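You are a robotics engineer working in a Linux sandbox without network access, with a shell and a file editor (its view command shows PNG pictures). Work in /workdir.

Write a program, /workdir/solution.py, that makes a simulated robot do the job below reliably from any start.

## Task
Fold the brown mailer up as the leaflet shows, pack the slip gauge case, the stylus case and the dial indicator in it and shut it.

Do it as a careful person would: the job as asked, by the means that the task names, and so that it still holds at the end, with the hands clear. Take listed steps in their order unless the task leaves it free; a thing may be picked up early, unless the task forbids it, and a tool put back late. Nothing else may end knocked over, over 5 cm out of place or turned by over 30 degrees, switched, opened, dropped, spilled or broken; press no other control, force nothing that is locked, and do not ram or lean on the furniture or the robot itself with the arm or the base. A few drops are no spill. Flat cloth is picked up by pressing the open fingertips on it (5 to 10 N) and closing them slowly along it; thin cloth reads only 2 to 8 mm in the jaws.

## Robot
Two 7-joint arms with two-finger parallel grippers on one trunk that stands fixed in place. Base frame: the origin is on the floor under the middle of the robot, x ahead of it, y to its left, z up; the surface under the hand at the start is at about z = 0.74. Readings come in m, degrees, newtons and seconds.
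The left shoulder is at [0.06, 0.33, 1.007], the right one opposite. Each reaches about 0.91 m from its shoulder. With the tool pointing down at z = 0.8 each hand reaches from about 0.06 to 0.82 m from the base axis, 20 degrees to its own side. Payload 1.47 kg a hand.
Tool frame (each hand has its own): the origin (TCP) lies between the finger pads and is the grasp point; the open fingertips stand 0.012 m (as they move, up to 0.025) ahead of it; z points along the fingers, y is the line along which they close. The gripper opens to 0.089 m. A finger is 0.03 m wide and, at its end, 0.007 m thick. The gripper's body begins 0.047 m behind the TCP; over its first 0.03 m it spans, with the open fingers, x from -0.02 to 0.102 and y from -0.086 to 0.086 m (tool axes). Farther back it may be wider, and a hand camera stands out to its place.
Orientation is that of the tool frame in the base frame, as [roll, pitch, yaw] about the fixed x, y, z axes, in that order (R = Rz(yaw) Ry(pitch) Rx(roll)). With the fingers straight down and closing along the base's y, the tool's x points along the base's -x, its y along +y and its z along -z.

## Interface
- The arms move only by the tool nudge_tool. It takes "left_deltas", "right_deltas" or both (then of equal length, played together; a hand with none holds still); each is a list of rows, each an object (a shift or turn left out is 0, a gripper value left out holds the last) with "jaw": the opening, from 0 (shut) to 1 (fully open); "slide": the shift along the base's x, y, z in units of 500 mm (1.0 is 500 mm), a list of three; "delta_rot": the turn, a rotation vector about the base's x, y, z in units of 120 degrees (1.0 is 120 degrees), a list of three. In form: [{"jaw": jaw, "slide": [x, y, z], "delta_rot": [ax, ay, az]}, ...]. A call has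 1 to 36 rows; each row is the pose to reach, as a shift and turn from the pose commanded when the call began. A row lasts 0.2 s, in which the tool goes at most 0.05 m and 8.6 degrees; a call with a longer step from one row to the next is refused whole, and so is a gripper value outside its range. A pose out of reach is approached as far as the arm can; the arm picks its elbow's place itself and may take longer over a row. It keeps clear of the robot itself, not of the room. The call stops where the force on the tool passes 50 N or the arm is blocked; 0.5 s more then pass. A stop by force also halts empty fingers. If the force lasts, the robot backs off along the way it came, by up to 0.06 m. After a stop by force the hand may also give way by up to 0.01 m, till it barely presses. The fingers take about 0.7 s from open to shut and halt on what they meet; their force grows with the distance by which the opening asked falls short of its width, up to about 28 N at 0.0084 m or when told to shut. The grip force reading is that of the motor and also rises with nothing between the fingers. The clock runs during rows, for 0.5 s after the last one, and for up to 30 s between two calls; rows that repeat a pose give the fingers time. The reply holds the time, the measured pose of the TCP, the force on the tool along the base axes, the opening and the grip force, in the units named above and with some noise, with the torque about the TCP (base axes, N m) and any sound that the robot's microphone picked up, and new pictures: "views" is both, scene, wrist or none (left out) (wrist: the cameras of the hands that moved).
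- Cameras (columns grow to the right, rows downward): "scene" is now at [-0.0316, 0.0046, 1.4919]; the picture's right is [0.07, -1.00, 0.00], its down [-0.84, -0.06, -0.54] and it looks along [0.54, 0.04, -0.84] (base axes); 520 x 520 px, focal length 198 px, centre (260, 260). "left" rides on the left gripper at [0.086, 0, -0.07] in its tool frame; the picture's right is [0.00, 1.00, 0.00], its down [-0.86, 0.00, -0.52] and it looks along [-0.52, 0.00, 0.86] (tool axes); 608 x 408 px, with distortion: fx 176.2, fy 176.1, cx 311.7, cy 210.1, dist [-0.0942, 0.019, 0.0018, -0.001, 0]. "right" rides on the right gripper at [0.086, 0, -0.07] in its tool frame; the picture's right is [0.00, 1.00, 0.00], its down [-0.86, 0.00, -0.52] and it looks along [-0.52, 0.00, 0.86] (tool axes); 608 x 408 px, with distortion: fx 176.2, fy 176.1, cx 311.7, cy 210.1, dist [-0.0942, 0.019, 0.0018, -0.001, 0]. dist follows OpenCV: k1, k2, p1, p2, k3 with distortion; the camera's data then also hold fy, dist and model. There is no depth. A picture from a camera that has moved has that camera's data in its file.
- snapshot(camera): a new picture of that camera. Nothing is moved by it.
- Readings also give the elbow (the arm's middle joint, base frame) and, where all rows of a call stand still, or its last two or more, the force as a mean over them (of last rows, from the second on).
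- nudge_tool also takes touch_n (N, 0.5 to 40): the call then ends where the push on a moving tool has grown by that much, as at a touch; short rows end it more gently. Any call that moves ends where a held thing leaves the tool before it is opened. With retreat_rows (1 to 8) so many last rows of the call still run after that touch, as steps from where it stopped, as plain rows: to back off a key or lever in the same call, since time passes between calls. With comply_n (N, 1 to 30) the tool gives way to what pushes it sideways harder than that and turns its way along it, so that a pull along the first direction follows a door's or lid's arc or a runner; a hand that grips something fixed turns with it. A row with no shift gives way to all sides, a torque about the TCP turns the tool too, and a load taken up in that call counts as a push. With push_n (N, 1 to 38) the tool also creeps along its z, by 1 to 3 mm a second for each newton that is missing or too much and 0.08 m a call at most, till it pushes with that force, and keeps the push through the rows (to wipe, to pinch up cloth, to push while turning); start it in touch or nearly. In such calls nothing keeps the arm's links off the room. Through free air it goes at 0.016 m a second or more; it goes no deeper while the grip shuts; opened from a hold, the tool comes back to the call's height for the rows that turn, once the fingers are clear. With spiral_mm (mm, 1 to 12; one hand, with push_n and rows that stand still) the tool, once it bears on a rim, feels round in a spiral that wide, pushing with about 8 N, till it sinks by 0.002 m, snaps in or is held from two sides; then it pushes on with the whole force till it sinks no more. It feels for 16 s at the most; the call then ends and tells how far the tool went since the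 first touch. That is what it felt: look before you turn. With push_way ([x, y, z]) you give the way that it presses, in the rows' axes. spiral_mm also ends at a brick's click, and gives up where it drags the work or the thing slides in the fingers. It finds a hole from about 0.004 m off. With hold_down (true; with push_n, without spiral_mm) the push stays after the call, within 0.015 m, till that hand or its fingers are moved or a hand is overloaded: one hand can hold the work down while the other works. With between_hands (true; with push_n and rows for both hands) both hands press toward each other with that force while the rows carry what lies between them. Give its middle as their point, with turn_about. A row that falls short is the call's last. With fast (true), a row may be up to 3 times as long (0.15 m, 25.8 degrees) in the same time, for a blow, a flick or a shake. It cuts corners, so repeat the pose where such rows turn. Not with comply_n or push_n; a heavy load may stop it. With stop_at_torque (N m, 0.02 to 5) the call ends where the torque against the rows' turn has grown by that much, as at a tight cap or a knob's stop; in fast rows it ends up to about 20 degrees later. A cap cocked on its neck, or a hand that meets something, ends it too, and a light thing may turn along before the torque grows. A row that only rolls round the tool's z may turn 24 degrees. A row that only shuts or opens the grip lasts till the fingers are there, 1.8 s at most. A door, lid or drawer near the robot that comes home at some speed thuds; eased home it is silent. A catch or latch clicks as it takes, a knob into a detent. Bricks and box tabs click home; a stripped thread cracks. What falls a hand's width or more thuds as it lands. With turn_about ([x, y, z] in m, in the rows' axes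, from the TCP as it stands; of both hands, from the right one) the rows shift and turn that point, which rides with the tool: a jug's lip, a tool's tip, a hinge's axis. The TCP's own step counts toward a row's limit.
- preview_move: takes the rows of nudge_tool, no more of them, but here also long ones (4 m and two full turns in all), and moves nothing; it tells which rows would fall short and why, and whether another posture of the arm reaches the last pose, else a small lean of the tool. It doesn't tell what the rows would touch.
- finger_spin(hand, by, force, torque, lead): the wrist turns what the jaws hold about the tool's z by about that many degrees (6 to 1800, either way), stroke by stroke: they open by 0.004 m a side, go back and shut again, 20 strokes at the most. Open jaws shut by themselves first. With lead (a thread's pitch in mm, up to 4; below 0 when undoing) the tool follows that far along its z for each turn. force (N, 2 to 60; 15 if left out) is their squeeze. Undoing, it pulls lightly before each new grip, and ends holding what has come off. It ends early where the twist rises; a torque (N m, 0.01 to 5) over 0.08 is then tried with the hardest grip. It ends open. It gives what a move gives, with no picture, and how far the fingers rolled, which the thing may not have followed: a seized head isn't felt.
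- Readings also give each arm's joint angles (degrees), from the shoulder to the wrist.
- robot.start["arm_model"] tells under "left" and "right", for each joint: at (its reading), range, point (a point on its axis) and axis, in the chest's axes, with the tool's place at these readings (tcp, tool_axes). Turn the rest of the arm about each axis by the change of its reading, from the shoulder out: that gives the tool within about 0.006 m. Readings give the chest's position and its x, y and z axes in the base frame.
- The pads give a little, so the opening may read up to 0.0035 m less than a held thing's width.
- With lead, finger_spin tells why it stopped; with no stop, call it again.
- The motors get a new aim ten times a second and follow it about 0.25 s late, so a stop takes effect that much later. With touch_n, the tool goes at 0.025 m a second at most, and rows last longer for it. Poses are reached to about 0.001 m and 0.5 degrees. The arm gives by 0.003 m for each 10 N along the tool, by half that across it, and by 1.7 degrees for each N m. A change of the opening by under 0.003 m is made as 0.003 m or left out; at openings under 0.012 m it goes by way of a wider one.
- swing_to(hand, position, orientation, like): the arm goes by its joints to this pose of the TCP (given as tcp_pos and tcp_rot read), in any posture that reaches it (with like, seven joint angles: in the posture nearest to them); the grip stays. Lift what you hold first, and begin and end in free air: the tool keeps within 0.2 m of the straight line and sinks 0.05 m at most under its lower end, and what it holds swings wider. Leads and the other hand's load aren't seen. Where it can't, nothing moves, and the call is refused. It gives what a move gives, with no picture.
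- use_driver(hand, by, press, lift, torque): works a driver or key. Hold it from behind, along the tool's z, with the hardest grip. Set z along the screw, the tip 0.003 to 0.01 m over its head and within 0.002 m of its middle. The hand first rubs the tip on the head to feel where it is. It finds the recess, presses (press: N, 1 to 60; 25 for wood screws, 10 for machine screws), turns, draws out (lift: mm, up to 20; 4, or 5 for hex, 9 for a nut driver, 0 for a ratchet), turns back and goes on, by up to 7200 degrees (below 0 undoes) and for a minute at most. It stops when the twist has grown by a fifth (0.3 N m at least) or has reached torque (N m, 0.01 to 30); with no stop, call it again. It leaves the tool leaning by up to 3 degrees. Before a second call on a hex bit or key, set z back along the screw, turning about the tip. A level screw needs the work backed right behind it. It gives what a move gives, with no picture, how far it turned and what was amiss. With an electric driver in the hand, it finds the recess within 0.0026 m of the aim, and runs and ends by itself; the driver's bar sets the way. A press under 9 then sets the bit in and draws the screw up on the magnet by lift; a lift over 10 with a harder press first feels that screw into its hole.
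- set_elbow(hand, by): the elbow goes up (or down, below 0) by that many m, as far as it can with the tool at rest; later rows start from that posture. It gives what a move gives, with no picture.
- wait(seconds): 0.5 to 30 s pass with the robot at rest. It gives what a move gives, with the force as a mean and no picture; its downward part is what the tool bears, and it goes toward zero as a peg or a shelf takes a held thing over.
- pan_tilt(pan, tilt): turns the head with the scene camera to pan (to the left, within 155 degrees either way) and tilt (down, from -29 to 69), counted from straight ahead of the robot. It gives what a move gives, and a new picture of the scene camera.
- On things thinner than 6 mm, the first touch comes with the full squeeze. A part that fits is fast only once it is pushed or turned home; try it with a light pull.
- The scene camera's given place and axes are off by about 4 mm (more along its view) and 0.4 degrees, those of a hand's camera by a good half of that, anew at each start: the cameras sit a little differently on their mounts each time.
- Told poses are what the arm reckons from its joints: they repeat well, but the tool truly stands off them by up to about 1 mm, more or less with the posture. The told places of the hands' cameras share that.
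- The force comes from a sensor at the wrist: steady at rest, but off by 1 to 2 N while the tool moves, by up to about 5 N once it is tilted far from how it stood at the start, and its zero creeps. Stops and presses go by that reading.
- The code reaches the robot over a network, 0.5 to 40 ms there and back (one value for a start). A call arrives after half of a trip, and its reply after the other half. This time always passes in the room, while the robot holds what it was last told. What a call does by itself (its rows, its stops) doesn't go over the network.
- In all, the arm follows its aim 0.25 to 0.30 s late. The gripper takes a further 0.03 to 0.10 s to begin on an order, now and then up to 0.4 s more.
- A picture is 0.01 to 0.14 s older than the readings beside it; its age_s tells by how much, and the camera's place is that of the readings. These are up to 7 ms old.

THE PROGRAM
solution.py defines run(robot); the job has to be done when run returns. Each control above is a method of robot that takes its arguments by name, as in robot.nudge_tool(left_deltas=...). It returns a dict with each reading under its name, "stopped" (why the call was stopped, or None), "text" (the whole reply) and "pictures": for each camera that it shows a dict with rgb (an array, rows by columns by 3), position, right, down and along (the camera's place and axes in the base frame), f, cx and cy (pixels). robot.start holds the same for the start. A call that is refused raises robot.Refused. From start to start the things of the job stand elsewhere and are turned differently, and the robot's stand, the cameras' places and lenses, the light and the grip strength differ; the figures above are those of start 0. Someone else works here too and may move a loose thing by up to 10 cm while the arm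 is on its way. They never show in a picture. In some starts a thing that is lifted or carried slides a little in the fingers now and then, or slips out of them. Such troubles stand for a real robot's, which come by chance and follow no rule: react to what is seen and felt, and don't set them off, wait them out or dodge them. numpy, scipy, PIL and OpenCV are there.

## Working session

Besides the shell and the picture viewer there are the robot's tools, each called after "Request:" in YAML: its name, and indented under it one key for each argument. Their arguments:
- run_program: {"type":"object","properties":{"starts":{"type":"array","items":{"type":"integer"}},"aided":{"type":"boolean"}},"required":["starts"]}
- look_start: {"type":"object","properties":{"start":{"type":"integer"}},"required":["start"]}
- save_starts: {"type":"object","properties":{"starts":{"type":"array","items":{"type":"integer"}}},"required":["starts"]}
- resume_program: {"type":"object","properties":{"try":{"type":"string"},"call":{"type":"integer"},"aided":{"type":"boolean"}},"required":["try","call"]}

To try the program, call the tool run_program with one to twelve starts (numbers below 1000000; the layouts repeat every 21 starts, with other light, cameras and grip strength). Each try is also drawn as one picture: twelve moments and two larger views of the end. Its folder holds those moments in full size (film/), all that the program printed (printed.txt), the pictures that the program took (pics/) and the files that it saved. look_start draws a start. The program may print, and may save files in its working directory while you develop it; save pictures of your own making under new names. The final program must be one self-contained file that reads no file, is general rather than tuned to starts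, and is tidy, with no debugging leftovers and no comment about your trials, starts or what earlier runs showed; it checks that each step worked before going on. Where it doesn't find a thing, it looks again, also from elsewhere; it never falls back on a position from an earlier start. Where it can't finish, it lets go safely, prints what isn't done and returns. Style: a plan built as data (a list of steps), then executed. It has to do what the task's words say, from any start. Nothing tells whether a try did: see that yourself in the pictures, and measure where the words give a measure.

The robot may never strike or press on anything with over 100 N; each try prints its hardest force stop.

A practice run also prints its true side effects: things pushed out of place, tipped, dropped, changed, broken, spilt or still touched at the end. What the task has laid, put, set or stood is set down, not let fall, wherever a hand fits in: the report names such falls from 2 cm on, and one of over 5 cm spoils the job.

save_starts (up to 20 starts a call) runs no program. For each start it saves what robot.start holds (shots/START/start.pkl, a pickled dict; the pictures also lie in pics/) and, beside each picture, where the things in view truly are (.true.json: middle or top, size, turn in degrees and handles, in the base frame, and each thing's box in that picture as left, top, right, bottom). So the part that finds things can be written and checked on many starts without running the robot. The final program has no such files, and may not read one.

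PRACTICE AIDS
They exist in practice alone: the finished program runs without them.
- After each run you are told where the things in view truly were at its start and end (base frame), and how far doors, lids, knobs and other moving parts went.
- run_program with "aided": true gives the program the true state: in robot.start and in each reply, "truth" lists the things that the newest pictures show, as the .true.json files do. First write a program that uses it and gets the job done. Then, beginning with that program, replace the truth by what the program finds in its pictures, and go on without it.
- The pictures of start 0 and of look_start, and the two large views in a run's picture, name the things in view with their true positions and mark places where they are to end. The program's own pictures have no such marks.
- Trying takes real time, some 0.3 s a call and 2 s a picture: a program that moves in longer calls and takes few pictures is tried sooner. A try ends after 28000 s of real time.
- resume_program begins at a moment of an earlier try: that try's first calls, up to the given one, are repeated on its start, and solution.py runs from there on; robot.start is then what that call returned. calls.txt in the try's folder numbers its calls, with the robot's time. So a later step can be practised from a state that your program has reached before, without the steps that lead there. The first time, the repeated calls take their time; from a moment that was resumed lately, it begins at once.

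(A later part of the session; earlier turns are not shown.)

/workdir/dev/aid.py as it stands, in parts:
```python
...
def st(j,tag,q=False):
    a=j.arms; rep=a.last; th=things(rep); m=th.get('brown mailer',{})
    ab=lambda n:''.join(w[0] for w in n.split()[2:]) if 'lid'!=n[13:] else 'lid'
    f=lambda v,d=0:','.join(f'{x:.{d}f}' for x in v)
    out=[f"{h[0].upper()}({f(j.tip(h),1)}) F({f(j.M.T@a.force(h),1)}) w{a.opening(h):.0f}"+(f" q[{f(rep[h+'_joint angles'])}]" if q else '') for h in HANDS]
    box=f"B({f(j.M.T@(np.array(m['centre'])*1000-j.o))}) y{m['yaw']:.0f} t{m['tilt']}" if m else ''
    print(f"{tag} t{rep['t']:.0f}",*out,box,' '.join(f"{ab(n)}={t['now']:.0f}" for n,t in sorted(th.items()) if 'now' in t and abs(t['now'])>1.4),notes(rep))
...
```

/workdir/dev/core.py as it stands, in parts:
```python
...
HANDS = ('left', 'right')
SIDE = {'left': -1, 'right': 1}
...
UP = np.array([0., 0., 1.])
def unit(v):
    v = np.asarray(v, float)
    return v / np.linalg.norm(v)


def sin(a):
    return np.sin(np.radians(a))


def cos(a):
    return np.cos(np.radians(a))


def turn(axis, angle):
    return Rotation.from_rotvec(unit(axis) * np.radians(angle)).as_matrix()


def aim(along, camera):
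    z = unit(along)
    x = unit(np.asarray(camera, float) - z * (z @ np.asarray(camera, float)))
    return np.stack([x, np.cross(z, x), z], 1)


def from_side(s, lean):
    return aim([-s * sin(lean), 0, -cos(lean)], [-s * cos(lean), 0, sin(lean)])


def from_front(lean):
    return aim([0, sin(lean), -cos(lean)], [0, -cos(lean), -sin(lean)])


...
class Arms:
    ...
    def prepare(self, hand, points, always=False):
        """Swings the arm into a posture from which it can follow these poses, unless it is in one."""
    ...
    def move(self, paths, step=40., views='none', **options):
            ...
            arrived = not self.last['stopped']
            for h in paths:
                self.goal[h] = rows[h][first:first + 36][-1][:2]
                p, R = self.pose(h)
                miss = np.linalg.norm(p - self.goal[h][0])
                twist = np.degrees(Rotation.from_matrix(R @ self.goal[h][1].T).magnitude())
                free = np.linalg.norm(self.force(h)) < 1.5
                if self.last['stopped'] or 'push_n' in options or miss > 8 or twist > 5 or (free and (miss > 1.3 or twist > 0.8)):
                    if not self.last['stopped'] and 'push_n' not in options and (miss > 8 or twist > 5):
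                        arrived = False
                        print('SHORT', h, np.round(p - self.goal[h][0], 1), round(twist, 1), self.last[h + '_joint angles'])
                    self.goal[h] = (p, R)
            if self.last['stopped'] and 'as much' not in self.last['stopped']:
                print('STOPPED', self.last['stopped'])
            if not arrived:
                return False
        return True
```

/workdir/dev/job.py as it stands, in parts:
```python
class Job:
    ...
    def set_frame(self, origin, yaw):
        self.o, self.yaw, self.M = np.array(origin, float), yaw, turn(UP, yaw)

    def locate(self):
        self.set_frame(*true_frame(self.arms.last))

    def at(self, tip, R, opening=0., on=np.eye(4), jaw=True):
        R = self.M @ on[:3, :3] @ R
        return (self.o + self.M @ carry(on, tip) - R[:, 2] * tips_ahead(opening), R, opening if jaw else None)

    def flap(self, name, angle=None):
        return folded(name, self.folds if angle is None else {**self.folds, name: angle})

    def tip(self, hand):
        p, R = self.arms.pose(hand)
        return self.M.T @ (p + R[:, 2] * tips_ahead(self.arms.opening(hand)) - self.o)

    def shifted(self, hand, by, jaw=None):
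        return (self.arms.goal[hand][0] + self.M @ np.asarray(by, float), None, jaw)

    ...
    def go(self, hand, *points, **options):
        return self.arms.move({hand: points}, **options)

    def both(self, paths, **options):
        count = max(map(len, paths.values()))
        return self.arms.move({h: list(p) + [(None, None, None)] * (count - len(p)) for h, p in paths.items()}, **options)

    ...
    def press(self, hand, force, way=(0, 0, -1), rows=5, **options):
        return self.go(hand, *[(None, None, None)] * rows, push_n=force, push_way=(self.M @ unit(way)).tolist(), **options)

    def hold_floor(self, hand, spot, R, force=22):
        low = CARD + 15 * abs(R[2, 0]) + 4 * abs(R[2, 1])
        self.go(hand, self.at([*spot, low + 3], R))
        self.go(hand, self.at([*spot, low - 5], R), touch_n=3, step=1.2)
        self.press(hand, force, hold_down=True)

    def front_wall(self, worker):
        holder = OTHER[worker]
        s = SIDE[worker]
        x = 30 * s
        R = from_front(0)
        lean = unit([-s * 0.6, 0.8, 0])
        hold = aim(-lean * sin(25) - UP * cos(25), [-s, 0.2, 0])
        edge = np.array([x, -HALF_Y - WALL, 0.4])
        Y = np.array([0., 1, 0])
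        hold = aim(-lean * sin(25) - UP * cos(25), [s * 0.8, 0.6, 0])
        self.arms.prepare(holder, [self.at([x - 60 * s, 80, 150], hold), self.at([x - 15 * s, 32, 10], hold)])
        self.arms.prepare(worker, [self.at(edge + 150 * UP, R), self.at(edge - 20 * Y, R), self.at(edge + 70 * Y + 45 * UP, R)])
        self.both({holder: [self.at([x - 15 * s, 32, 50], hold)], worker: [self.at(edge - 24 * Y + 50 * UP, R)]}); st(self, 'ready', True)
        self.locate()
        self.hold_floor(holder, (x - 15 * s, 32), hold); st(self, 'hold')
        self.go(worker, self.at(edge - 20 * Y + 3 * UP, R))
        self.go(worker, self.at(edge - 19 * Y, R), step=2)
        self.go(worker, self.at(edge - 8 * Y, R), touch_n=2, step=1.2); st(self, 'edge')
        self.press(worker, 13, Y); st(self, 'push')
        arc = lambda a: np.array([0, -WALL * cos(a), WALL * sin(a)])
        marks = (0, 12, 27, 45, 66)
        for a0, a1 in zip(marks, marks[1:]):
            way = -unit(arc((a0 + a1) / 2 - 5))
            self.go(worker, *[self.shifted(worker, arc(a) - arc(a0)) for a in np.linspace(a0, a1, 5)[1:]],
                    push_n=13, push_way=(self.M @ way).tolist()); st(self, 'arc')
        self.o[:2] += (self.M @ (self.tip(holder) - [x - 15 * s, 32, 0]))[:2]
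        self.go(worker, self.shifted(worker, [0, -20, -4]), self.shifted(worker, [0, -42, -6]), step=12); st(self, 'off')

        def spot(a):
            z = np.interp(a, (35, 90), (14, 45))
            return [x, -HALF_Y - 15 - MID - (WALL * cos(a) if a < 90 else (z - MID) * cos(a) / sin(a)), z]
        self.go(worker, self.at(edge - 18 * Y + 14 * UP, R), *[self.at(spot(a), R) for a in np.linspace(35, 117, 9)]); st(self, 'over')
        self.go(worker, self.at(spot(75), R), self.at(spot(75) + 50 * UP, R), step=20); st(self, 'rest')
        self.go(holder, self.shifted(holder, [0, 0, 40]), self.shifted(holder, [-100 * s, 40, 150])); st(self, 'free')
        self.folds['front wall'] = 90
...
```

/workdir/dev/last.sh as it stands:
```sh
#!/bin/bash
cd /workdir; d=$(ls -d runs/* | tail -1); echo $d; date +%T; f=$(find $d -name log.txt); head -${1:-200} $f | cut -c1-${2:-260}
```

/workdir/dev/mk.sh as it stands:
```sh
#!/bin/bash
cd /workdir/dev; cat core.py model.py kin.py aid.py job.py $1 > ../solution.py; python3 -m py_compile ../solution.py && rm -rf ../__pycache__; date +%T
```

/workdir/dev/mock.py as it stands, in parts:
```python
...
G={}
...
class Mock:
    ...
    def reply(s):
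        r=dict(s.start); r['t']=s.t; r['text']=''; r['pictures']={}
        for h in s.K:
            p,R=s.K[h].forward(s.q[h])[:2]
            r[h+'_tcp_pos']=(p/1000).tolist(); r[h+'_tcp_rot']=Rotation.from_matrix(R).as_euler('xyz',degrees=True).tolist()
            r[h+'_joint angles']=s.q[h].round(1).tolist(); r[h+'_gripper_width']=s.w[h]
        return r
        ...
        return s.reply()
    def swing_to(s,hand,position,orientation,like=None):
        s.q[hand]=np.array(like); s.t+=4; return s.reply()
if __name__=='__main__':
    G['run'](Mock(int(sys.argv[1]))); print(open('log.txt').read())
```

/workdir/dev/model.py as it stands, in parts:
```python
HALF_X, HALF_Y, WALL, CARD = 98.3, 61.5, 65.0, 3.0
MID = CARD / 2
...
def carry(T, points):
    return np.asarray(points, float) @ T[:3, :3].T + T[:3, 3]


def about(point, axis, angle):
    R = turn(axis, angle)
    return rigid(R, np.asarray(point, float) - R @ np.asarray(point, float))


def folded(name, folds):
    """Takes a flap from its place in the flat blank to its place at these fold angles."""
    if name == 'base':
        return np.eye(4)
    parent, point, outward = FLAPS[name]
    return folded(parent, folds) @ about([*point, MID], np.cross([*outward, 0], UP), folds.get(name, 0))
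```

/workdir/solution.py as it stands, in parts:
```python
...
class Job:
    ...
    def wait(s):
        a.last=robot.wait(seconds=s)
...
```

```bash
cd /workdir/dev; python3 - <<'EOF'
s=open('job.py').read()
a=s.index("    def hold_floor(self")
s=s[:a]+'''    def hold_floor(self, hand, spot, R, force=22):
        low = CARD + 15 * abs(R[2, 0]) + 4 * abs(R[2, 1])
        self.go(hand, self.at([*spot, low + 30], R), self.at([*spot, low + 2], R))
        self.go(hand, self.at([*spot, low - 5], R), touch_n=3, step=1.4)
        self.press(hand, force, hold_down=True, rows=3)

    def unhold(self, hand, by=45):
        self.go(hand, self.shifted(hand, [0, 0, by]))

    def drag(self, origin, yaw):
        R = {h: from_front(0) @ turn(UP, 20 * SIDE[h]) for h in HANDS}
        spots = lambda z: {h: [self.at([135 * SIDE[h], 0, z], R[h])] for h in HANDS}
        self.both(spots(40)); self.both(spots(5))
        self.both(spots(-3), touch_n=3, step=1.4); st(self, 'touch')
        self.both({h: [(None, None, None)] * 3 for h in HANDS}, push_n=8, push_way=[0, 0, -1]); st(self, 'press')
        D = turn(UP, yaw - self.yaw)
        self.both({h: [(np.array(origin) + D @ (self.arms.goal[h][0] - self.o), None, None)] for h in HANDS}, step=20, push_n=8, push_way=[0, 0, -1])
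        self.both({h: [self.shifted(h, [0, 0, 90])] for h in HANDS}, views='wrist')
        self.set_frame(origin, yaw); st(self, 'dragged', True)
        self.locate()

    def front_wall(self):
        x = -30
        R = from_front(0)
        lean = unit([0.6, 0.8, 0])
        hold = aim(-lean * sin(25) - UP * cos(25), [0.8, -0.6, 0])
        edge = np.array([x, -HALF_Y - WALL, 0.4])
        Y = np.array([0., 1, 0])
        spot0 = np.array([x + 15, 42, 0])
        self.arms.prepare('right', [self.at([60, 60, 120], hold), self.at(spot0, hold)])
        self.both({'right': [self.at(spot0 + 50 * UP, hold)], 'left': [self.at(edge - 24 * Y + 50 * UP, R)]}); st(self, 'ready', True)
        self.hold_floor('right', spot0[:2], hold); st(self, 'hold')
        self.go('left', self.at(edge - 20 * Y + 3 * UP, R), self.at(edge - 19 * Y + UP, R), self.at(edge - 18 * Y, R))
        self.go('left', self.at(edge - 8 * Y, R), touch_n=2, step=1.4); st(self, 'edge')
        self.press('left', 13, Y); st(self, 'push')
        arc = lambda a: np.array([0, -WALL * cos(a), WALL * sin(a)])
        marks = (0, 12, 27, 45, 66)
        for a0, a1 in zip(marks, marks[1:]):
            way = -unit(arc((a0 + a1) / 2 - 5))
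            self.go('left', *[self.shifted('left', arc(a) - arc(a0)) for a in np.linspace(a0, a1, 5)[1:]],
                    push_n=13, push_way=(self.M @ way).tolist()); st(self, 'arc')
        self.o[:2] += (self.M @ (self.tip('right') - spot0))[:2]
        self.go('left', self.shifted('left', [0, -20, -4]), self.shifted('left', [0, -42, -6]), step=12); st(self, 'off')

        def spot(a):
            R = from_front(np.interp(a, (100, 140), (0, 15)))
            if a < 90:
                return self.at([x, -HALF_Y - 15 - MID - WALL * cos(a), np.interp(a, (35, 90), (14, 45))], R)
            return self.at(carry(folded('front wall', {'front wall': a}), [x, -HALF_Y - 46, 0]) + 15 * R[:, 0], R)
        self.go('left', self.at(edge - 18 * Y + 14 * UP, R), *[spot(a) for a in np.linspace(35, 137, 11)]); st(self, 'over')
        self.go('left', *[spot(a) for a in (120, 100, 80, 60)], self.at([x, -125, 95], R), step=25); st(self, 'rest')
        self.unhold('right'); st(self, 'free')
        self.folds['front wall'] = 68

    def wall_pinch(self, hand, depth, opening, angle=90, roll=0, lean=25, x=35):
        s = SIDE[hand]
        R = aim([-s * sin(lean), cos(lean), 0], [-s * cos(lean), -sin(lean), 0])
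        on = about([s * HALF_X, 0, 0], [0, s, 0], roll) @ self.flap('front wall', angle)
        return self.at([s * x, -HALF_Y - WALL + depth, MID], R, opening, on)

    def take_front_wall(self, hand, lean=25, angle=68):
        self.go(hand, self.wall_pinch(hand, -25, 30, angle, lean=lean), self.wall_pinch(hand, 28, 30, angle, lean=lean))
        self.go(hand, self.wall_pinch(hand, 28, 0, angle, lean=lean)); st(self, 'pinched', True)

    def back_wall(self):
        self.locate()
        R = from_side(1, 68)
        def spot(a, x=118, r=110):
            on = folded('back wall', {'back wall': a})
            n = on[:3, 2]
            return self.at(carry(on, [x, HALF_Y + r, 0]) - R[:, 0] * 15 * np.sign(n @ R[:, 0]) * min(1, abs(n[2]) * 4) - R[:, 1] * 7 * np.sign(n @ R[:, 1]), R)
        self.go('right', self.at([120, 100, 150], from_side(1, 20)), self.at([200, 185, 80], R), self.at([190, 185, 18], R)); st(self, 'beside', True)
        self.take_front_wall('left', 15)
        self.go('left', self.wall_pinch('left', 28, 0, 68, 11, 15), views='wrist'); st(self, 'rolled')
        self.go('right', self.at([118, 180, 18], R)); st(self, 'under')
        self.go('left', self.wall_pinch('left', 28, 0, 68, 0, 15))
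        self.go('left', self.wall_pinch('left', 28, 30, 68, 0, 15), self.wall_pinch('left', -25, 30, 68, 0, 15)); st(self, 'let go')
        hold = from_side(-1, 10)
        self.go('left', self.at([-30, -10, 90], hold))
        self.hold_floor('left', (-30, -10), hold); st(self, 'hold', True)
        self.go('right', *[spot(a) for a in np.linspace(20, 85, 8)]); st(self, 'swept')
        self.go('right', *[spot(a) for a in (70, 55, 45)]); st(self, 'eased')
        self.unhold('left', 100)
        hold = turn([0, 1, 0], -15) @ from_front(0) @ turn(UP, -15)
        self.go('left', self.at([-192, -15, 100], hold))
        self.hold_floor('left', (-192, -15), hold, 28); st(self, 'hold', True)
        self.go('right', *[spot(a) for a in np.linspace(55, 135, 9)]); st(self, 'swept', True)
        for a in (141, 146, 150):
            self.go('right', spot(a)); st(self, f'to{a}')
        self.arms.last = self.robot.wait(seconds=7)
        self.go('right', *[spot(a) for a in np.linspace(140, 75, 10)]); st(self, 'rest')
        self.go('right', self.shifted('right', [70, 10, 0]), views='both')
        self.arms.last = self.robot.wait(seconds=5); st(self, 'rest5')
        self.unhold('left', 100); st(self, 'free')
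'''
open('job.py','w').write(s)
s=open('core.py').read()
s=s.replace("""and (miss > 8 or twist > 5):
""","""and (miss > 25 or twist > 5):
""")
open('core.py','w').write(s)
EOF
cat > e4.py <<'EOF'
def run(robot):
    j=Job(robot)
    j.drag([480,0,740],-90)
    j.front_wall()
    j.back_wall()
EOF
python3 - <<'EOF'
s=open('/workdir/dev/mock.py').read()
s=s.replace("    def swing_to","    def wait(s,seconds):\n        s.t+=seconds; return s.reply()\n    def swing_to")
s=s.replace("if __name__=='__main__':\n","if __name__=='__main__':\n    G['Job'].locate=lambda j:None if hasattr(j,'o') else j.set_frame(*(G['true_frame'](j.arms.last) if len(sys.argv)<3 else ([480,0,740],-90)))\n")
open('/workdir/dev/mock.py','w').write(s)
EOF
cat > m.sh <<'EOF'
#!/bin/bash
cd /workdir/dev; python3 mock.py "$@" 2>&1 | grep -E "q\[|SHORT|LIMIT|SWING|Error|line" | sed -E 's/F\([^)]*\)//g; s/B\(.*//' | cut -c1-170 | head -24
EOF
chmod +x m.sh; ./mk.sh e4.py; ./m.sh 10
```

```text
09:28:39
dragged t8 L(-134.8,0.4,87.4)  w0 q[56,9,-32,128,7,44,-155] R(134.8,-0.0,86.7)  w0 q[86,17,-63,127,21,47,-136] 
SWING right [ 25.  32.  -6.  88.  24.  76. 137.] [ 24.5  31.5  -5.8  88.2  24.3  76.4 136.9] 4.0
ready t14 L(-30.0,-150.5,50.4)  w0 q[70,3,-22,142,2,35,-133] R(-15.0,42.0,50.0)  w0 q[30,39,-3,88,26,67,141] 
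LIMIT right [ 39.  33. -23.  96.  43.  68. 175.]
LIMIT right [ 58.  40. -49.  96.  58.  77. 175.]
LIMIT right [ 73.  69. -86.  96.  88. 104. 175.]
LIMIT right [ 82.  72. -96.  99.  93. 107. 175.]
LIMIT right [-96. -28. 117.  96.  51.  67. 175.]
LIMIT right [-83. -44. 116.  98.  47.  85. 175.]
LIMIT right [-80. -57.  87. 104.  77.  92. 175.]
LIMIT right [ -93. -104.   65.  104.  102.  144.  175.]
LIMIT right [-83. -80.  83. 105.  70. 122. 175.]
LIMIT right [ -95. -105.   76.   79.   61.  139.  175.]
LIMIT right [-121. -116.   45.   46.   72.  156.  175.]
LIMIT right [-157. -116.  -18.   40.  117.  178.  175.]
LIMIT right [-141. -116.   36.  116.   78.  178.  175.]
LIMIT right [-141. -116.   44.  118.   85.  178.  175.]
LIMIT right [-175.  -22. -175.  129.  109.   36.  175.]
LIMIT right [-175.  -26. -175.  126.  111.   39.  175.]
LIMIT right [-175.  -29. -175.  123.  113.   43.  175.]
LIMIT right [-175.  -33. -175.  120.  115.   47.  175.]
LIMIT right [-175.  -37. -175.  118.  114.   47.  175.]
LIMIT right [-175.  -42. -175.  115.  113.   48.  175.]
SHORT right [-58.2 105.5 -36.7] 30.2 [-175.0, -41.6, -175.0, 115.4, 113.1, 47.7, 175.0]
```

```bash
cd /workdir/dev; sed -i 's/- UP \* cos(25), \[0.8, -0.6, 0\])/- UP * cos(25), [-0.9, 0.4, 0])/' job.py; ./mk.sh e4.py; ./m.sh 10
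```

```text
09:28:51
dragged t8 L(-134.8,0.4,87.4)  w0 q[56,9,-32,128,7,44,-155] R(134.8,-0.0,86.7)  w0 q[86,17,-63,127,21,47,-136] 
ready t11 L(-30.0,-150.5,50.4)  w0 q[70,3,-22,142,2,35,-133] R(-15.0,42.0,50.0)  w0 q[61,51,-48,85,57,83,-66] 
beside t35 L(-30.1,-125.0,95.0)  w0 q[68,-0,-22,136,-0,44,-134] R(190.0,185.0,18.0)  w0 q[11,64,-32,80,91,97,-141] 
pinched t39 L(-35.1,-75.3,35.9)  w0 q[43,10,-14,145,-83,-5,21] R(190.0,185.0,18.0)  w0 q[11,64,-32,80,91,97,-141] 
hold t47 L(-30.1,-10.2,0.8)  w0 q[62,58,-54,91,-116,-61,77] R(118.0,180.0,18.0)  w0 q[18,61,-30,84,94,91,-140] 
hold t58 L(-192.0,-15.0,0.0)  w0 q[35,40,-39,112,-125,-50,-24] R(123.6,147.3,64.3)  w0 q[22,50,-33,96,91,92,-141] 
swept t60 L(-192.0,-15.0,0.0)  w0 q[35,40,-39,112,-125,-50,-24] R(112.4,-8.2,94.3)  w0 q[35,24,-38,132,86,84,-152] 
```

Request:
run_program:
  starts: [10]
  aided: true

```text
start 10: the program ran to its end; ended at 84 s after 48 calls; force stops 0; side effects: none; picture: runs/016_start10/film.png
truly, at the start (base frame, m): brown mailer middle [0.538, 0.05, 0.741], turned -105.0 degrees; slip gauge case middle [0.395, -0.307, 0.749], turned 161.0 degrees; brown mailer inside top [0.542, 0.049, 0.743], turned -105.0 degrees; stylus case middle [0.561, -0.338, 0.748], turned 43.0 degrees; dial indicator middle [0.404, 0.35, 0.748], turned 21.0 degrees; brown mailer right inner wall middle [0.485, -0.145, 0.741], turned to 0.0 degrees (shut 90.0, open 0.0); brown mailer right wall top middle [0.494, -0.111, 0.741], turned to 0.0 degrees (shut 90.0, open 0.0); brown mailer front wall middle [0.447, 0.075, 0.741], turned to 0.0 degrees (shut 90.0, open 0.0); brown mailer left front ear middle [0.48, 0.193, 0.741], turned to -0.0 degrees (shut 90.0, open 0.0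); brown mailer right outer wall middle [0.504, -0.076, 0.741], turned to 0.0 degrees (shut 90.0, open 0.0); brown mailer right front ear middle [0.416, -0.044, 0.741], turned to -0.0 degrees (shut 90.0, open 0.0); brown mailer left outer wall middle [0.572, 0.177, 0.741], turned to 0.0 degrees (shut 90.0, open 0.0); brown mailer left wall top middle [0.581, 0.211, 0.741], turned to 0.0 degrees (shut 90.0, open 0.0); brown mailer right back ear middle [0.595, -0.092, 0.741], turned to 0.0 degrees (shut 90.0, open 0.0); brown mailer left inner wall middle [0.59, 0.246, 0.741], turned to 0.0 degrees (shut 90.0, open 0.0); brown mailer back wall middle [0.629, 0.026, 0.741], turned to -0.0 degrees (shut 90.0, open 0.0)
truly, at the end (base frame, m): brown mailer middle [0.514, 0.016, 0.742], turned -96.0 degrees; slip gauge case middle [0.395, -0.307, 0.749], turned 161.0 degrees; brown mailer inside top [0.518, 0.016, 0.744], turned -96.0 degrees; stylus case middle [0.561, -0.338, 0.748], turned 43.0 degrees; dial indicator middle [0.404, 0.35, 0.748], turned 21.0 degrees; brown mailer left inner wall middle [0.536, 0.217, 0.742], turned to 0.5 degrees (shut 90.0, open 0.0); brown mailer left wall top middle [0.532, 0.182, 0.742], turned to -0.6 degrees (shut 90.0, open 0.0); brown mailer left front ear middle [0.454, 0.146, 0.772], turned to -0.4 degrees (shut 90.0, open 0.0); brown mailer left outer wall middle [0.528, 0.146, 0.742], turned to 0.0 degrees (shut 90.0, open 0.0); brown mailer right inner wall middle [0.492, -0.185, 0.743], turned to -0.0 degrees (shut 90.0, open 0.0); brown mailer right back ear middle [0.593, -0.115, 0.742], turned to 0.2 degrees (shut 90.0, open 0.0); brown mailer right wall top middle [0.496, -0.15, 0.742], turned to 0.3 degrees (shut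 90.0, open 0.0); brown mailer right outer wall middle [0.5, -0.114, 0.742], turned to 0.0 degrees (shut 90.0, open 0.0); brown mailer left back ear middle [0.619, 0.128, 0.742], turned to 1.2 degrees (shut 90.0, open 0.0); brown mailer right lid wing middle [0.688, -0.114, 0.747], turned to 10.9 degrees (shut 90.0, open 0.0); brown mailer right front ear middle [0.427, -0.098, 0.772], turned to -0.3 degrees (shut 90.0, open 0.0)
truly, parts that move: brown mailer right inner wall turns from 90 (shut) to 0 (open) degrees: 0 at the start, 0 to 0 on the way, -0 at the end; brown mailer right wall top turns from 90 (shut) to 0 (open) degrees: 0 at the start, 0 to 0.5 on the way, 0.3 at the end; brown mailer front wall turns from 90 (shut) to 0 (open) degrees: 0 at the start, 0 to 134.3 on the way, 66.5 at the end; brown mailer left front ear turns from 90 (shut) to 0 (open) degrees: -0 at the start, -0.5 to 0.1 on the way, -0.4 at the end; brown mailer right outer wall turns from 90 (shut) to 0 (open) degrees: 0 at the start, 0 to 1.8 on the way, 0 at the end; brown mailer right front ear turns from 90 (shut) to 0 (open) degrees: -0 at the start, -0.3 to 0.1 on the way, -0.3 at the end; brown mailer left outer wall turns from 90 (shut) to 0 (open) degrees: 0 at the start, 0 to 2.1 on the way, 0 at the end; brown mailer left wall top turns from 90 (shut) to 0 (open) degrees: 0 at the start, -0.6 to 4 on the way, -0.6 at the end
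```

```bash
cd /workdir; ./dev/last.sh 60 250
```

```text
runs/016_start10
09:31:35
touch t4 L(-134.6,-0.1,3.1) F(0.2,0.1,0.3) w0 R(135.4,-0.2,2.5) F(-0.0,0.1,0.1) w0 B(0,0,1) y-105 t0  
press t6 L(-134.6,0.6,3.0) F(-0.1,-4.2,9.4) w0 R(135.2,0.2,2.3) F(2.6,-2.9,10.0) w0 B(0,0,1) y-105 t0  
dragged t9 L(-135.0,-0.3,88.8) F(-0.1,0.2,-0.1) w0 q[44,8,-20,128,4,44,-153] R(135.1,-0.9,86.5) F(-0.1,-0.2,-0.1) w0 q[81,14,-58,128,17,45,-133] B(-13,24,2) y-97 t0  
ready t12 L(-29.7,-150.7,49.5) F(0.1,0.2,-0.1) w0 q[52,3,-10,142,1,35,-146] R(-15.3,42.9,49.9) F(-0.2,0.2,0.1) w0 q[55,52,-43,80,56,80,-58] B(0,0,2) y-97 t0  
hold t15 L(-29.8,-150.8,49.7) F(-0.1,0.2,-0.2) w0 R(-16.4,43.9,3.4) F(3.3,-5.2,20.0) w0 B(0,1,1) y-97 t0  
edge t18 L(-29.3,-144.9,0.2) F(-0.1,0.4,-0.3) w0 R(-16.4,44.0,3.3) F(4.0,-6.1,22.1) w0 B(0,1,1) y-97 t0  
push t19 L(-30.0,-137.4,0.1) F(-1.3,-11.1,8.0) w0 R(-16.5,47.1,3.6) F(1.6,-0.8,20.8) w0 B(-0,4,1) y-97 t0  
arc t21 L(-31.8,-134.0,8.8) F(-2.1,-10.3,-1.3) w0 R(-16.5,49.4,3.7) F(0.5,2.8,20.7) w0 B(-2,6,1) y-98 t0 fw=7 
arc t22 L(-32.1,-128.0,24.7) F(-2.1,-13.2,0.6) w0 R(-16.4,51.2,3.5) F(1.3,4.7,21.4) w0 B(-1,8,1) y-98 t0 fw=22 
arc t23 L(-31.4,-114.1,44.4) F(-3.8,-13.6,6.8) w0 R(-16.2,51.8,3.5) F(1.0,5.8,21.0) w0 B(-1,10,1) y-98 t0 fw=41 
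arc t25 L(-31.1,-90.2,61.1) F(-2.7,-6.2,7.0) w0 R(-16.2,51.8,3.5) F(1.2,5.5,21.3) w0 B(-1,10,1) y-98 t0 fw=67 
off t26 L(-28.6,-140.0,53.4) F(0.3,0.2,-0.3) w0 R(-15.0,42.0,3.5) F(1.4,4.9,21.7) w0 B(0,0,1) y-98 t0 fw=30 
over t29 L(-29.8,-43.7,31.7) F(0.0,-3.1,2.5) w0 R(-15.1,41.8,3.5) F(1.3,5.2,21.5) w0 B(0,0,1) y-98 t0 fw=134 
rest t31 L(-30.0,-125.5,95.2) F(-0.1,-0.0,-0.1) w0 R(-15.1,41.8,3.5) F(1.5,5.0,21.7) w0 B(0,0,1) y-98 t0 fw=67 
free t32 L(-30.1,-124.9,94.8) F(-0.2,0.2,-0.3) w0 R(-14.4,32.9,32.3) F(-0.0,0.1,0.2) w0 B(1,-5,1) y-98 t0 fw=67 
beside t36 L(-29.7,-121.2,95.0) F(0.5,0.2,0.2) w0 q[44,1,-5,135,-0,44,-148] R(190.7,185.5,18.8) F(0.8,-0.1,-0.1) w0 q[12,58,-30,90,94,91,-143] B(-0,-0,1) y-98 t0 fw=67 
pinched t40 L(-35.4,-75.4,35.8) F(-0.1,0.4,-0.2) w3 q[45,11,0,142,82,-0,-139] R(190.1,184.9,19.2) F(0.7,0.2,0.0) w0 q[12,58,-30,90,94,91,-143] B(1,-0,2) y-99 t0 fw=68 
rolled t41 L(-43.0,-74.1,48.4) F(0.3,1.1,1.8) w3 R(190.1,184.9,19.2) F(0.6,0.1,0.1) w0 B(-5,2,19) y-98 t7 fw=68 low=2 lwt=4 
under t42 L(-43.3,-74.0,48.7) F(0.8,1.6,2.5) w3 R(118.1,179.9,18.2) F(1.0,-0.1,-0.3) w0 B(-6,2,20) y-97 t7 fw=68 low=2 lwt=4 rlw=3 
let go t44 L(-36.3,-95.9,84.3) F(-0.1,0.7,-0.3) w30 R(118.0,179.9,18.4) F(0.8,0.3,0.0) w0 B(-2,1,12) y-97 t8 fw=67 rlw=3 
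hold t49 L(-30.6,-8.6,5.1) F(-3.3,-6.6,21.1) w0 q[40,27,-10,118,24,33,-87] R(117.8,179.3,17.8) F(0.6,0.2,-2.1) w0 q[19,57,-29,91,99,86,-141] B(-4,3,1) y-97 t0 bw=12 fw=67 lid=4 rlw=15 
swept t52 L(-30.4,-7.4,5.1) F(-3.2,-5.8,22.2) w0 R(119.9,79.3,106.5) F(0.7,0.2,0.1) w0 B(-4,4,1) y-96 t0 fw=67 rlw=11 
eased t54 L(-30.4,-7.4,5.1) F(-3.2,-5.7,22.5) w0 R(123.4,147.5,64.0) F(0.9,0.0,0.0) w0 B(-4,4,1) y-96 t0 fw=67 rlw=11 
hold t61 L(-192.0,-13.4,3.5) F(0.5,-9.5,27.5) w0 q[-16,24,26,127,10,31,-174] R(123.7,147.1,64.4) F(0.7,0.1,0.1) w0 q[22,46,-30,102,96,85,-142] B(-4,4,2) y-96 t0 rlw=11 
swept t64 L(-192.0,-13.3,3.5) F(0.6,-10.5,29.9) w0 q[-16,24,26,127,10,31,-174] R(112.8,-8.3,94.3) F(0.7,0.1,0.0) w0 q[34,20,-33,137,94,75,-152] B(-4,4,2) y-96 t0 fw=67 
to141 t64 L(-192.0,-13.3,3.5) F(0.7,-10.3,29.7) w0 R(112.7,-16.4,85.7) F(0.6,0.1,0.3) w0 B(-4,4,2) y-96 t0 fw=67 
to146 t66 L(-192.0,-13.2,3.5) F(0.6,-9.6,28.0) w0 R(112.6,-22.1,78.1) F(0.5,0.3,0.1) w0 B(-4,4,2) y-96 t0 fw=67 
to150 t66 L(-192.0,-13.2,3.5) F(0.8,-9.4,27.8) w0 R(112.0,-26.4,71.2) F(0.9,0.2,0.1) w0 B(-4,4,2) y-96 t0 fw=67 
rest t76 L(-192.0,-13.0,3.5) F(0.6,-9.0,27.7) w0 R(123.7,98.1,93.1) F(0.4,0.1,-0.1) w0 B(-4,4,2) y-96 t0 rlw=11 
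rest5 t83 L(-191.9,-12.6,3.3) F(0.6,-9.0,27.3) w0 R(193.7,108.3,93.5) F(0.7,0.1,-0.1) w0 B(-4,4,2) y-96 t0 fw=66 rlw=11 
free t84 L(-192.3,-15.4,90.1) F(-0.2,0.9,-0.1) w0 R(193.4,108.5,92.8) F(0.8,0.1,0.1) w0 B(-4,4,2) y-96 t1 rlw=11 
```

```bash
cd /workdir/dev; cat > e5.py <<'EOF'
def run(robot):
    j=Job(robot)
    still={h:[(None,None,None)]*3 for h in HANDS}
    for F,step,d in ((10,5,(0,-30,0)),(3,5,(0,-30,0)),(3,15,(0,30,0)),(20,5,(-30,0,0))):
        j.both(still,push_n=F,push_way=[0,0,-1]); st(j,f'press{F}')
        j.both({h:[j.shifted(h,d)] for h in HANDS},step=step,push_n=F,push_way=[0,0,-1]); st(j,f'moved{d}')
    j.both(still,push_n=6,push_way=[0,0,-1]); st(j,f'press6')
    j.both({h:[j.shifted(h,(30,0,0))] for h in HANDS},step=10); st(j,f'plain')
EOF
./mk.sh e5.py; head -5 ../runs/016_start10/calls.txt
```

```text
09:32:27
1 2.2 s nudge_tool
2 3.2 s nudge_tool
3 4.5 s nudge_tool
4 5.7 s nudge_tool
5 7.5 s nudge_tool
```

Request:
resume_program:
  try: "016_start10"
  call: 4
  aided: true

```text
start 10: the program ran to its end; ended at 19 s after 10 calls; force stops 0; side effects: gauge mailer right side is still touched; gauge mailer left side is still touched; picture: runs/017_start10/film.png
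truly, at the start (base frame, m): brown mailer middle [0.538, 0.05, 0.741], turned -105.0 degrees; slip gauge case middle [0.395, -0.307, 0.749], turned 161.0 degrees; brown mailer inside top [0.542, 0.049, 0.743], turned -105.0 degrees; stylus case middle [0.561, -0.338, 0.748], turned 43.0 degrees; dial indicator middle [0.404, 0.35, 0.748], turned 21.0 degrees; brown mailer right inner wall middle [0.485, -0.145, 0.741], turned to 0.0 degrees (shut 90.0, open 0.0); brown mailer right wall top middle [0.494, -0.111, 0.741], turned to 0.0 degrees (shut 90.0, open 0.0); brown mailer front wall middle [0.447, 0.075, 0.741], turned to 0.0 degrees (shut 90.0, open 0.0); brown mailer left front ear middle [0.48, 0.193, 0.741], turned to -0.0 degrees (shut 90.0, open 0.0); brown mailer right outer wall middle [0.504, -0.076, 0.741], turned to 0.0 degrees (shut 90.0, open 0.0); brown mailer right front ear middle [0.416, -0.044, 0.741], turned to -0.0 degrees (shut 90.0, open 0.0); brown mailer left outer wall middle [0.572, 0.177, 0.741], turned to 0.0 degrees (shut 90.0, open 0.0); brown mailer left wall top middle [0.581, 0.211, 0.741], turned to 0.0 degrees (shut 90.0, open 0.0); brown mailer right back ear middle [0.595, -0.092, 0.741], turned to 0.0 degrees (shut 90.0, open 0.0); brown mailer left inner wall middle [0.59, 0.246, 0.741], turned to 0.0 degrees (shut 90.0, open 0.0); brown mailer back wall middle [0.629, 0.026, 0.741], turned to -0.0 degrees (shut 90.0, open 0.0)
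truly, at the end (base frame, m): brown mailer middle [0.513, 0.064, 0.741], turned -106.0 degrees; slip gauge case middle [0.395, -0.307, 0.749], turned 161.0 degrees; brown mailer inside top [0.517, 0.063, 0.743], turned -106.0 degrees; stylus case middle [0.561, -0.338, 0.748], turned 43.0 degrees; dial indicator middle [0.404, 0.35, 0.748], turned 21.0 degrees; brown mailer left outer wall middle [0.55, 0.19, 0.741], turned to -0.0 degrees (shut 90.0, open 0.0); brown mailer right outer wall middle [0.476, -0.061, 0.741], turned to -0.0 degrees (shut 90.0, open 0.0); brown mailer right wall top middle [0.466, -0.096, 0.742], turned to 0.7 degrees (shut 90.0, open 0.0); brown mailer left wall top middle [0.56, 0.224, 0.742], turned to 0.8 degrees (shut 90.0, open 0.0); brown mailer right inner wall middle [0.456, -0.13, 0.742], turned to 0.0 degrees (shut 90.0, open 0.0); brown mailer left inner wall middle [0.57, 0.258, 0.742], turned to -0.0 degrees (shut 90.0, open 0.0); brown mailer left front ear middle [0.458, 0.208, 0.742], turned to 0.1 degrees (shut 90.0, open 0.0); brown mailer right back ear middle [0.567, -0.079, 0.742], turned to 0.1 degrees (shut 90.0, open 0.0); brown mailer right front ear middle [0.389, -0.027, 0.742], turned to 0.0 degrees (shut 90.0, open 0.0); brown mailer left back ear middle [0.636, 0.155, 0.742], turned to 0.1 degrees (shut 90.0, open 0.0); brown mailer front wall middle [0.423, 0.091, 0.742], turned to 0.1 degrees (shut 90.0, open 0.0)
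truly, parts that move: brown mailer right inner wall turns from 90 (shut) to 0 (open) degrees: 0 at the start, 0 to 0 on the way, 0 at the end; brown mailer right wall top turns from 90 (shut) to 0 (open) degrees: 0 at the start, 0 to 0.8 on the way, 0.7 at the end; brown mailer front wall turns from 90 (shut) to 0 (open) degrees: 0 at the start, 0 to 0.1 on the way, 0.1 at the end; brown mailer left front ear turns from 90 (shut) to 0 (open) degrees: -0 at the start, -0 to 0.1 on the way, 0.1 at the end; brown mailer right outer wall turns from 90 (shut) to 0 (open) degrees: 0 at the start, -0.1 to 0 on the way, -0 at the end; brown mailer right front ear turns from 90 (shut) to 0 (open) degrees: -0 at the start, -0 to -0 on the way, 0 at the end; brown mailer left outer wall turns from 90 (shut) to 0 (open) degrees: 0 at the start, -0.1 to 0 on the way, -0 at the end; brown mailer left wall top turns from 90 (shut) to 0 (open) degrees: 0 at the start, 0 to 0.9 on the way, 0.8 at the end
```

```bash
cd /workdir; ./dev/last.sh 60 250
```

```text
runs/017_start10
09:33:54
press10 t7 L(-134.4,0.1,2.9) F(-0.1,-5.0,11.3) w0 R(135.6,-0.6,2.2) F(2.3,-2.8,9.8) w0 B(0,1,1) y-105 t0  
moved(0, -30, 0) t9 L(-134.8,-24.9,2.9) F(-1.3,3.6,10.3) w0 R(134.3,-25.8,2.3) F(0.9,3.9,9.1) w0 B(-2,-20,1) y-105 t0  
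press3 t10 L(-134.5,-29.0,2.9) F(0.3,1.7,3.8) w0 R(134.7,-29.5,2.5) F(-0.3,1.5,3.2) w0 B(-1,-22,1) y-105 t0  
moved(0, -30, 0) t12 L(-134.5,-59.7,2.9) F(-0.2,1.8,4.6) w0 R(135.6,-61.0,2.3) F(0.6,1.5,3.3) w0 B(-1,-43,1) y-106 t0  
press3 t13 L(-134.6,-60.5,2.9) F(-0.8,1.8,3.2) w0 R(135.6,-61.2,2.3) F(0.5,1.2,3.3) w0 B(-1,-44,1) y-106 t0  
moved(0, 30, 0) t14 L(-134.2,-31.7,3.1) F(-0.2,-0.9,1.6) w0 R(135.3,-31.3,2.5) F(-0.1,-0.7,1.8) w0 B(-1,-32,1) y-106 t0  
press20 t15 L(-134.0,-29.8,2.7) F(-0.3,-7.8,20.9) w0 R(135.0,-30.8,2.1) F(6.4,-7.1,22.9) w0 B(-2,-31,1) y-106 t0  
moved(-30, 0, 0) t17 L(-159.7,-25.2,2.7) F(5.9,-0.9,18.6) w0 R(107.4,-25.9,2.1) F(8.5,-0.3,19.9) w0 B(-26,-26,1) y-107 t0  
press6 t18 L(-163.0,-27.8,2.7) F(2.2,2.2,5.7) w0 R(104.9,-28.5,2.3) F(0.7,1.6,5.8) w0 B(-28,-28,1) y-107 t0  
plain t19 L(-136.0,-29.2,2.8) F(-2.6,-0.7,7.3) w0 R(133.1,-30.5,2.3) F(-2.5,-0.0,4.9) w0 B(-7,-28,1) y-106 t0  
```

```bash
cd /workdir; ls; ls dev runs; cat dev/core.py
```

```text
dev
pics
runs
shots
solution.py
start0
dev:
aid.py
cam.py
core.py
e1.py
e2.py
e3.py
e4.py
e5.py
job.py
kin.py
last.sh
lib0.py
m.sh
mk.sh
mock.py
model.py
t_kin.py

runs:
002_start0
003_start17
004_start17
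005_start10
006_start10
007_start10
008_start10
009_start10
010_start10
011_start10
012_start10
013_start10
014_start10
015_start10
016_start10
017_start10
import numpy as np
import cv2
from scipy.spatial.transform import Rotation

HANDS = ('left', 'right')
SIDE = {'left': -1, 'right': 1}
OTHER = {'left': 'right', 'right': 'left'}
FULL = 88.8
UP = np.array([0., 0., 1.])


def unit(v):
    v = np.asarray(v, float)
    return v / np.linalg.norm(v)


def sin(a):
    return np.sin(np.radians(a))


def cos(a):
    return np.cos(np.radians(a))


def turn(axis, angle):
    return Rotation.from_rotvec(unit(axis) * np.radians(angle)).as_matrix()


def aim(along, camera):
    z = unit(along)
    x = unit(np.asarray(camera, float) - z * (z @ np.asarray(camera, float)))
    return np.stack([x, np.cross(z, x), z], 1)


def from_side(s, lean):
    return aim([-s * sin(lean), 0, -cos(lean)], [-s * cos(lean), 0, sin(lean)])


def from_front(lean):
    return aim([0, sin(lean), -cos(lean)], [0, -cos(lean), -sin(lean)])


def tips_ahead(opening):
    return np.sqrt(55.0 ** 2 - (opening / 2 - 9) ** 2) - 29.9


class Arms:
    def __init__(self, robot):
        self.robot = robot
        self.last = robot.start
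        self.goal = {h: self.pose(h) for h in HANDS}
        self.pictures = dict(robot.start.get('pictures') or {})
        self.links = {h: Linkage(START or robot.start, h) for h in HANDS}

    def pose(self, hand):
        return (np.array(self.last[hand + '_tcp_pos']) * 1000,
                Rotation.from_euler('xyz', self.last[hand + '_tcp_rot'], degrees=True).as_matrix())

    def force(self, hand):
        return np.array(self.last[hand + '_contact_force'])

    def opening(self, hand):
        return self.last[hand + '_gripper_width'] * 1000

    def joints(self, hand):
        return np.array(self.last[hand + '_joint angles'])

    def prepare(self, hand, points, always=False):
        """Swings the arm into a posture from which it can follow these poses, unless it is in one."""
        link, poses = self.links[hand], [point[:2] for point in points]
        passed = link.follow(self.joints(hand), poses)
        if passed is not None and link.margin(passed) > 5 and not always:
            return True
        p, R = poses[0]
        for q in link.postures(poses)[:4]:
            try:
                t = self.last['t']
                self.last = self.robot.swing_to(hand=hand, position=(p / 1000).tolist(), like=q.tolist(),
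                                                orientation=Rotation.from_matrix(R).as_euler('xyz', degrees=True).tolist())
                print('SWING', hand, q.round(), self.joints(hand), self.last['t'] - t)
            except self.robot.Refused as e:
                print('REFUSED', e)
                continue
            self.goal[hand] = self.pose(hand)
            return not self.last['stopped']
        return False

    def move(self, paths, step=40., views='none', **options):
        rows = {h: [] for h in paths}
        at = {h: self.goal[h] for h in paths}
        for points in zip(*paths.values()):
            legs = {}
            for h, (p, R, jaw) in zip(paths, points):
                p = at[h][0] if p is None else p
                R = at[h][1] if R is None else R
                legs[h] = (p, R, jaw, Rotation.from_matrix(R @ at[h][1].T).as_rotvec())
            n = max(1, *(int(np.ceil(max(np.linalg.norm(p - at[h][0]) / step, np.degrees(np.linalg.norm(v)) / 8.3)))
                         for h, (p, R, jaw, v) in legs.items()))
            for h, (p, R, jaw, v) in legs.items():
                rows[h] += [(at[h][0] + (p - at[h][0]) * k / n,
                             Rotation.from_rotvec(v * k / n).as_matrix() @ at[h][1], jaw) for k in range(1, n + 1)]
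                at[h] = (p, R)
        count = len(next(iter(rows.values())))
        for first in range(0, count, 36):
            deltas = {}
            for h in paths:
                p0, R0 = self.goal[h]
                deltas[h + '_deltas'] = [
                    {'slide': ((p - p0) / 500).tolist(),
                     'delta_rot': (np.degrees(Rotation.from_matrix(R @ R0.T).as_rotvec()) / 120).tolist(),
                     **({} if jaw is None else {'jaw': float(np.clip(jaw / FULL, 0, 1))})}
                    for p, R, jaw in rows[h][first:first + 36]]
            self.last = self.robot.nudge_tool(views=views if first + 36 >= count else 'none', **deltas, **options)
            self.pictures.update(self.last.get('pictures') or {})
            arrived = not self.last['stopped']
            for h in paths:
                self.goal[h] = rows[h][first:first + 36][-1][:2]
                p, R = self.pose(h)
                miss = np.linalg.norm(p - self.goal[h][0])
                twist = np.degrees(Rotation.from_matrix(R @ self.goal[h][1].T).magnitude())
                free = np.linalg.norm(self.force(h)) < 1.5
                if self.last['stopped'] or 'push_n' in options or miss > 8 or twist > 5 or (free and (miss > 1.3 or twist > 0.8)):
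                    if not self.last['stopped'] and 'push_n' not in options and (miss > 25 or twist > 5):
                        arrived = False
                        print('SHORT', h, np.round(p - self.goal[h][0], 1), round(twist, 1), self.last[h + '_joint angles'])
                    self.goal[h] = (p, R)
            if self.last['stopped'] and 'as much' not in self.last['stopped']:
                print('STOPPED', self.last['stopped'])
            if not arrived:
                return False
        return True
```

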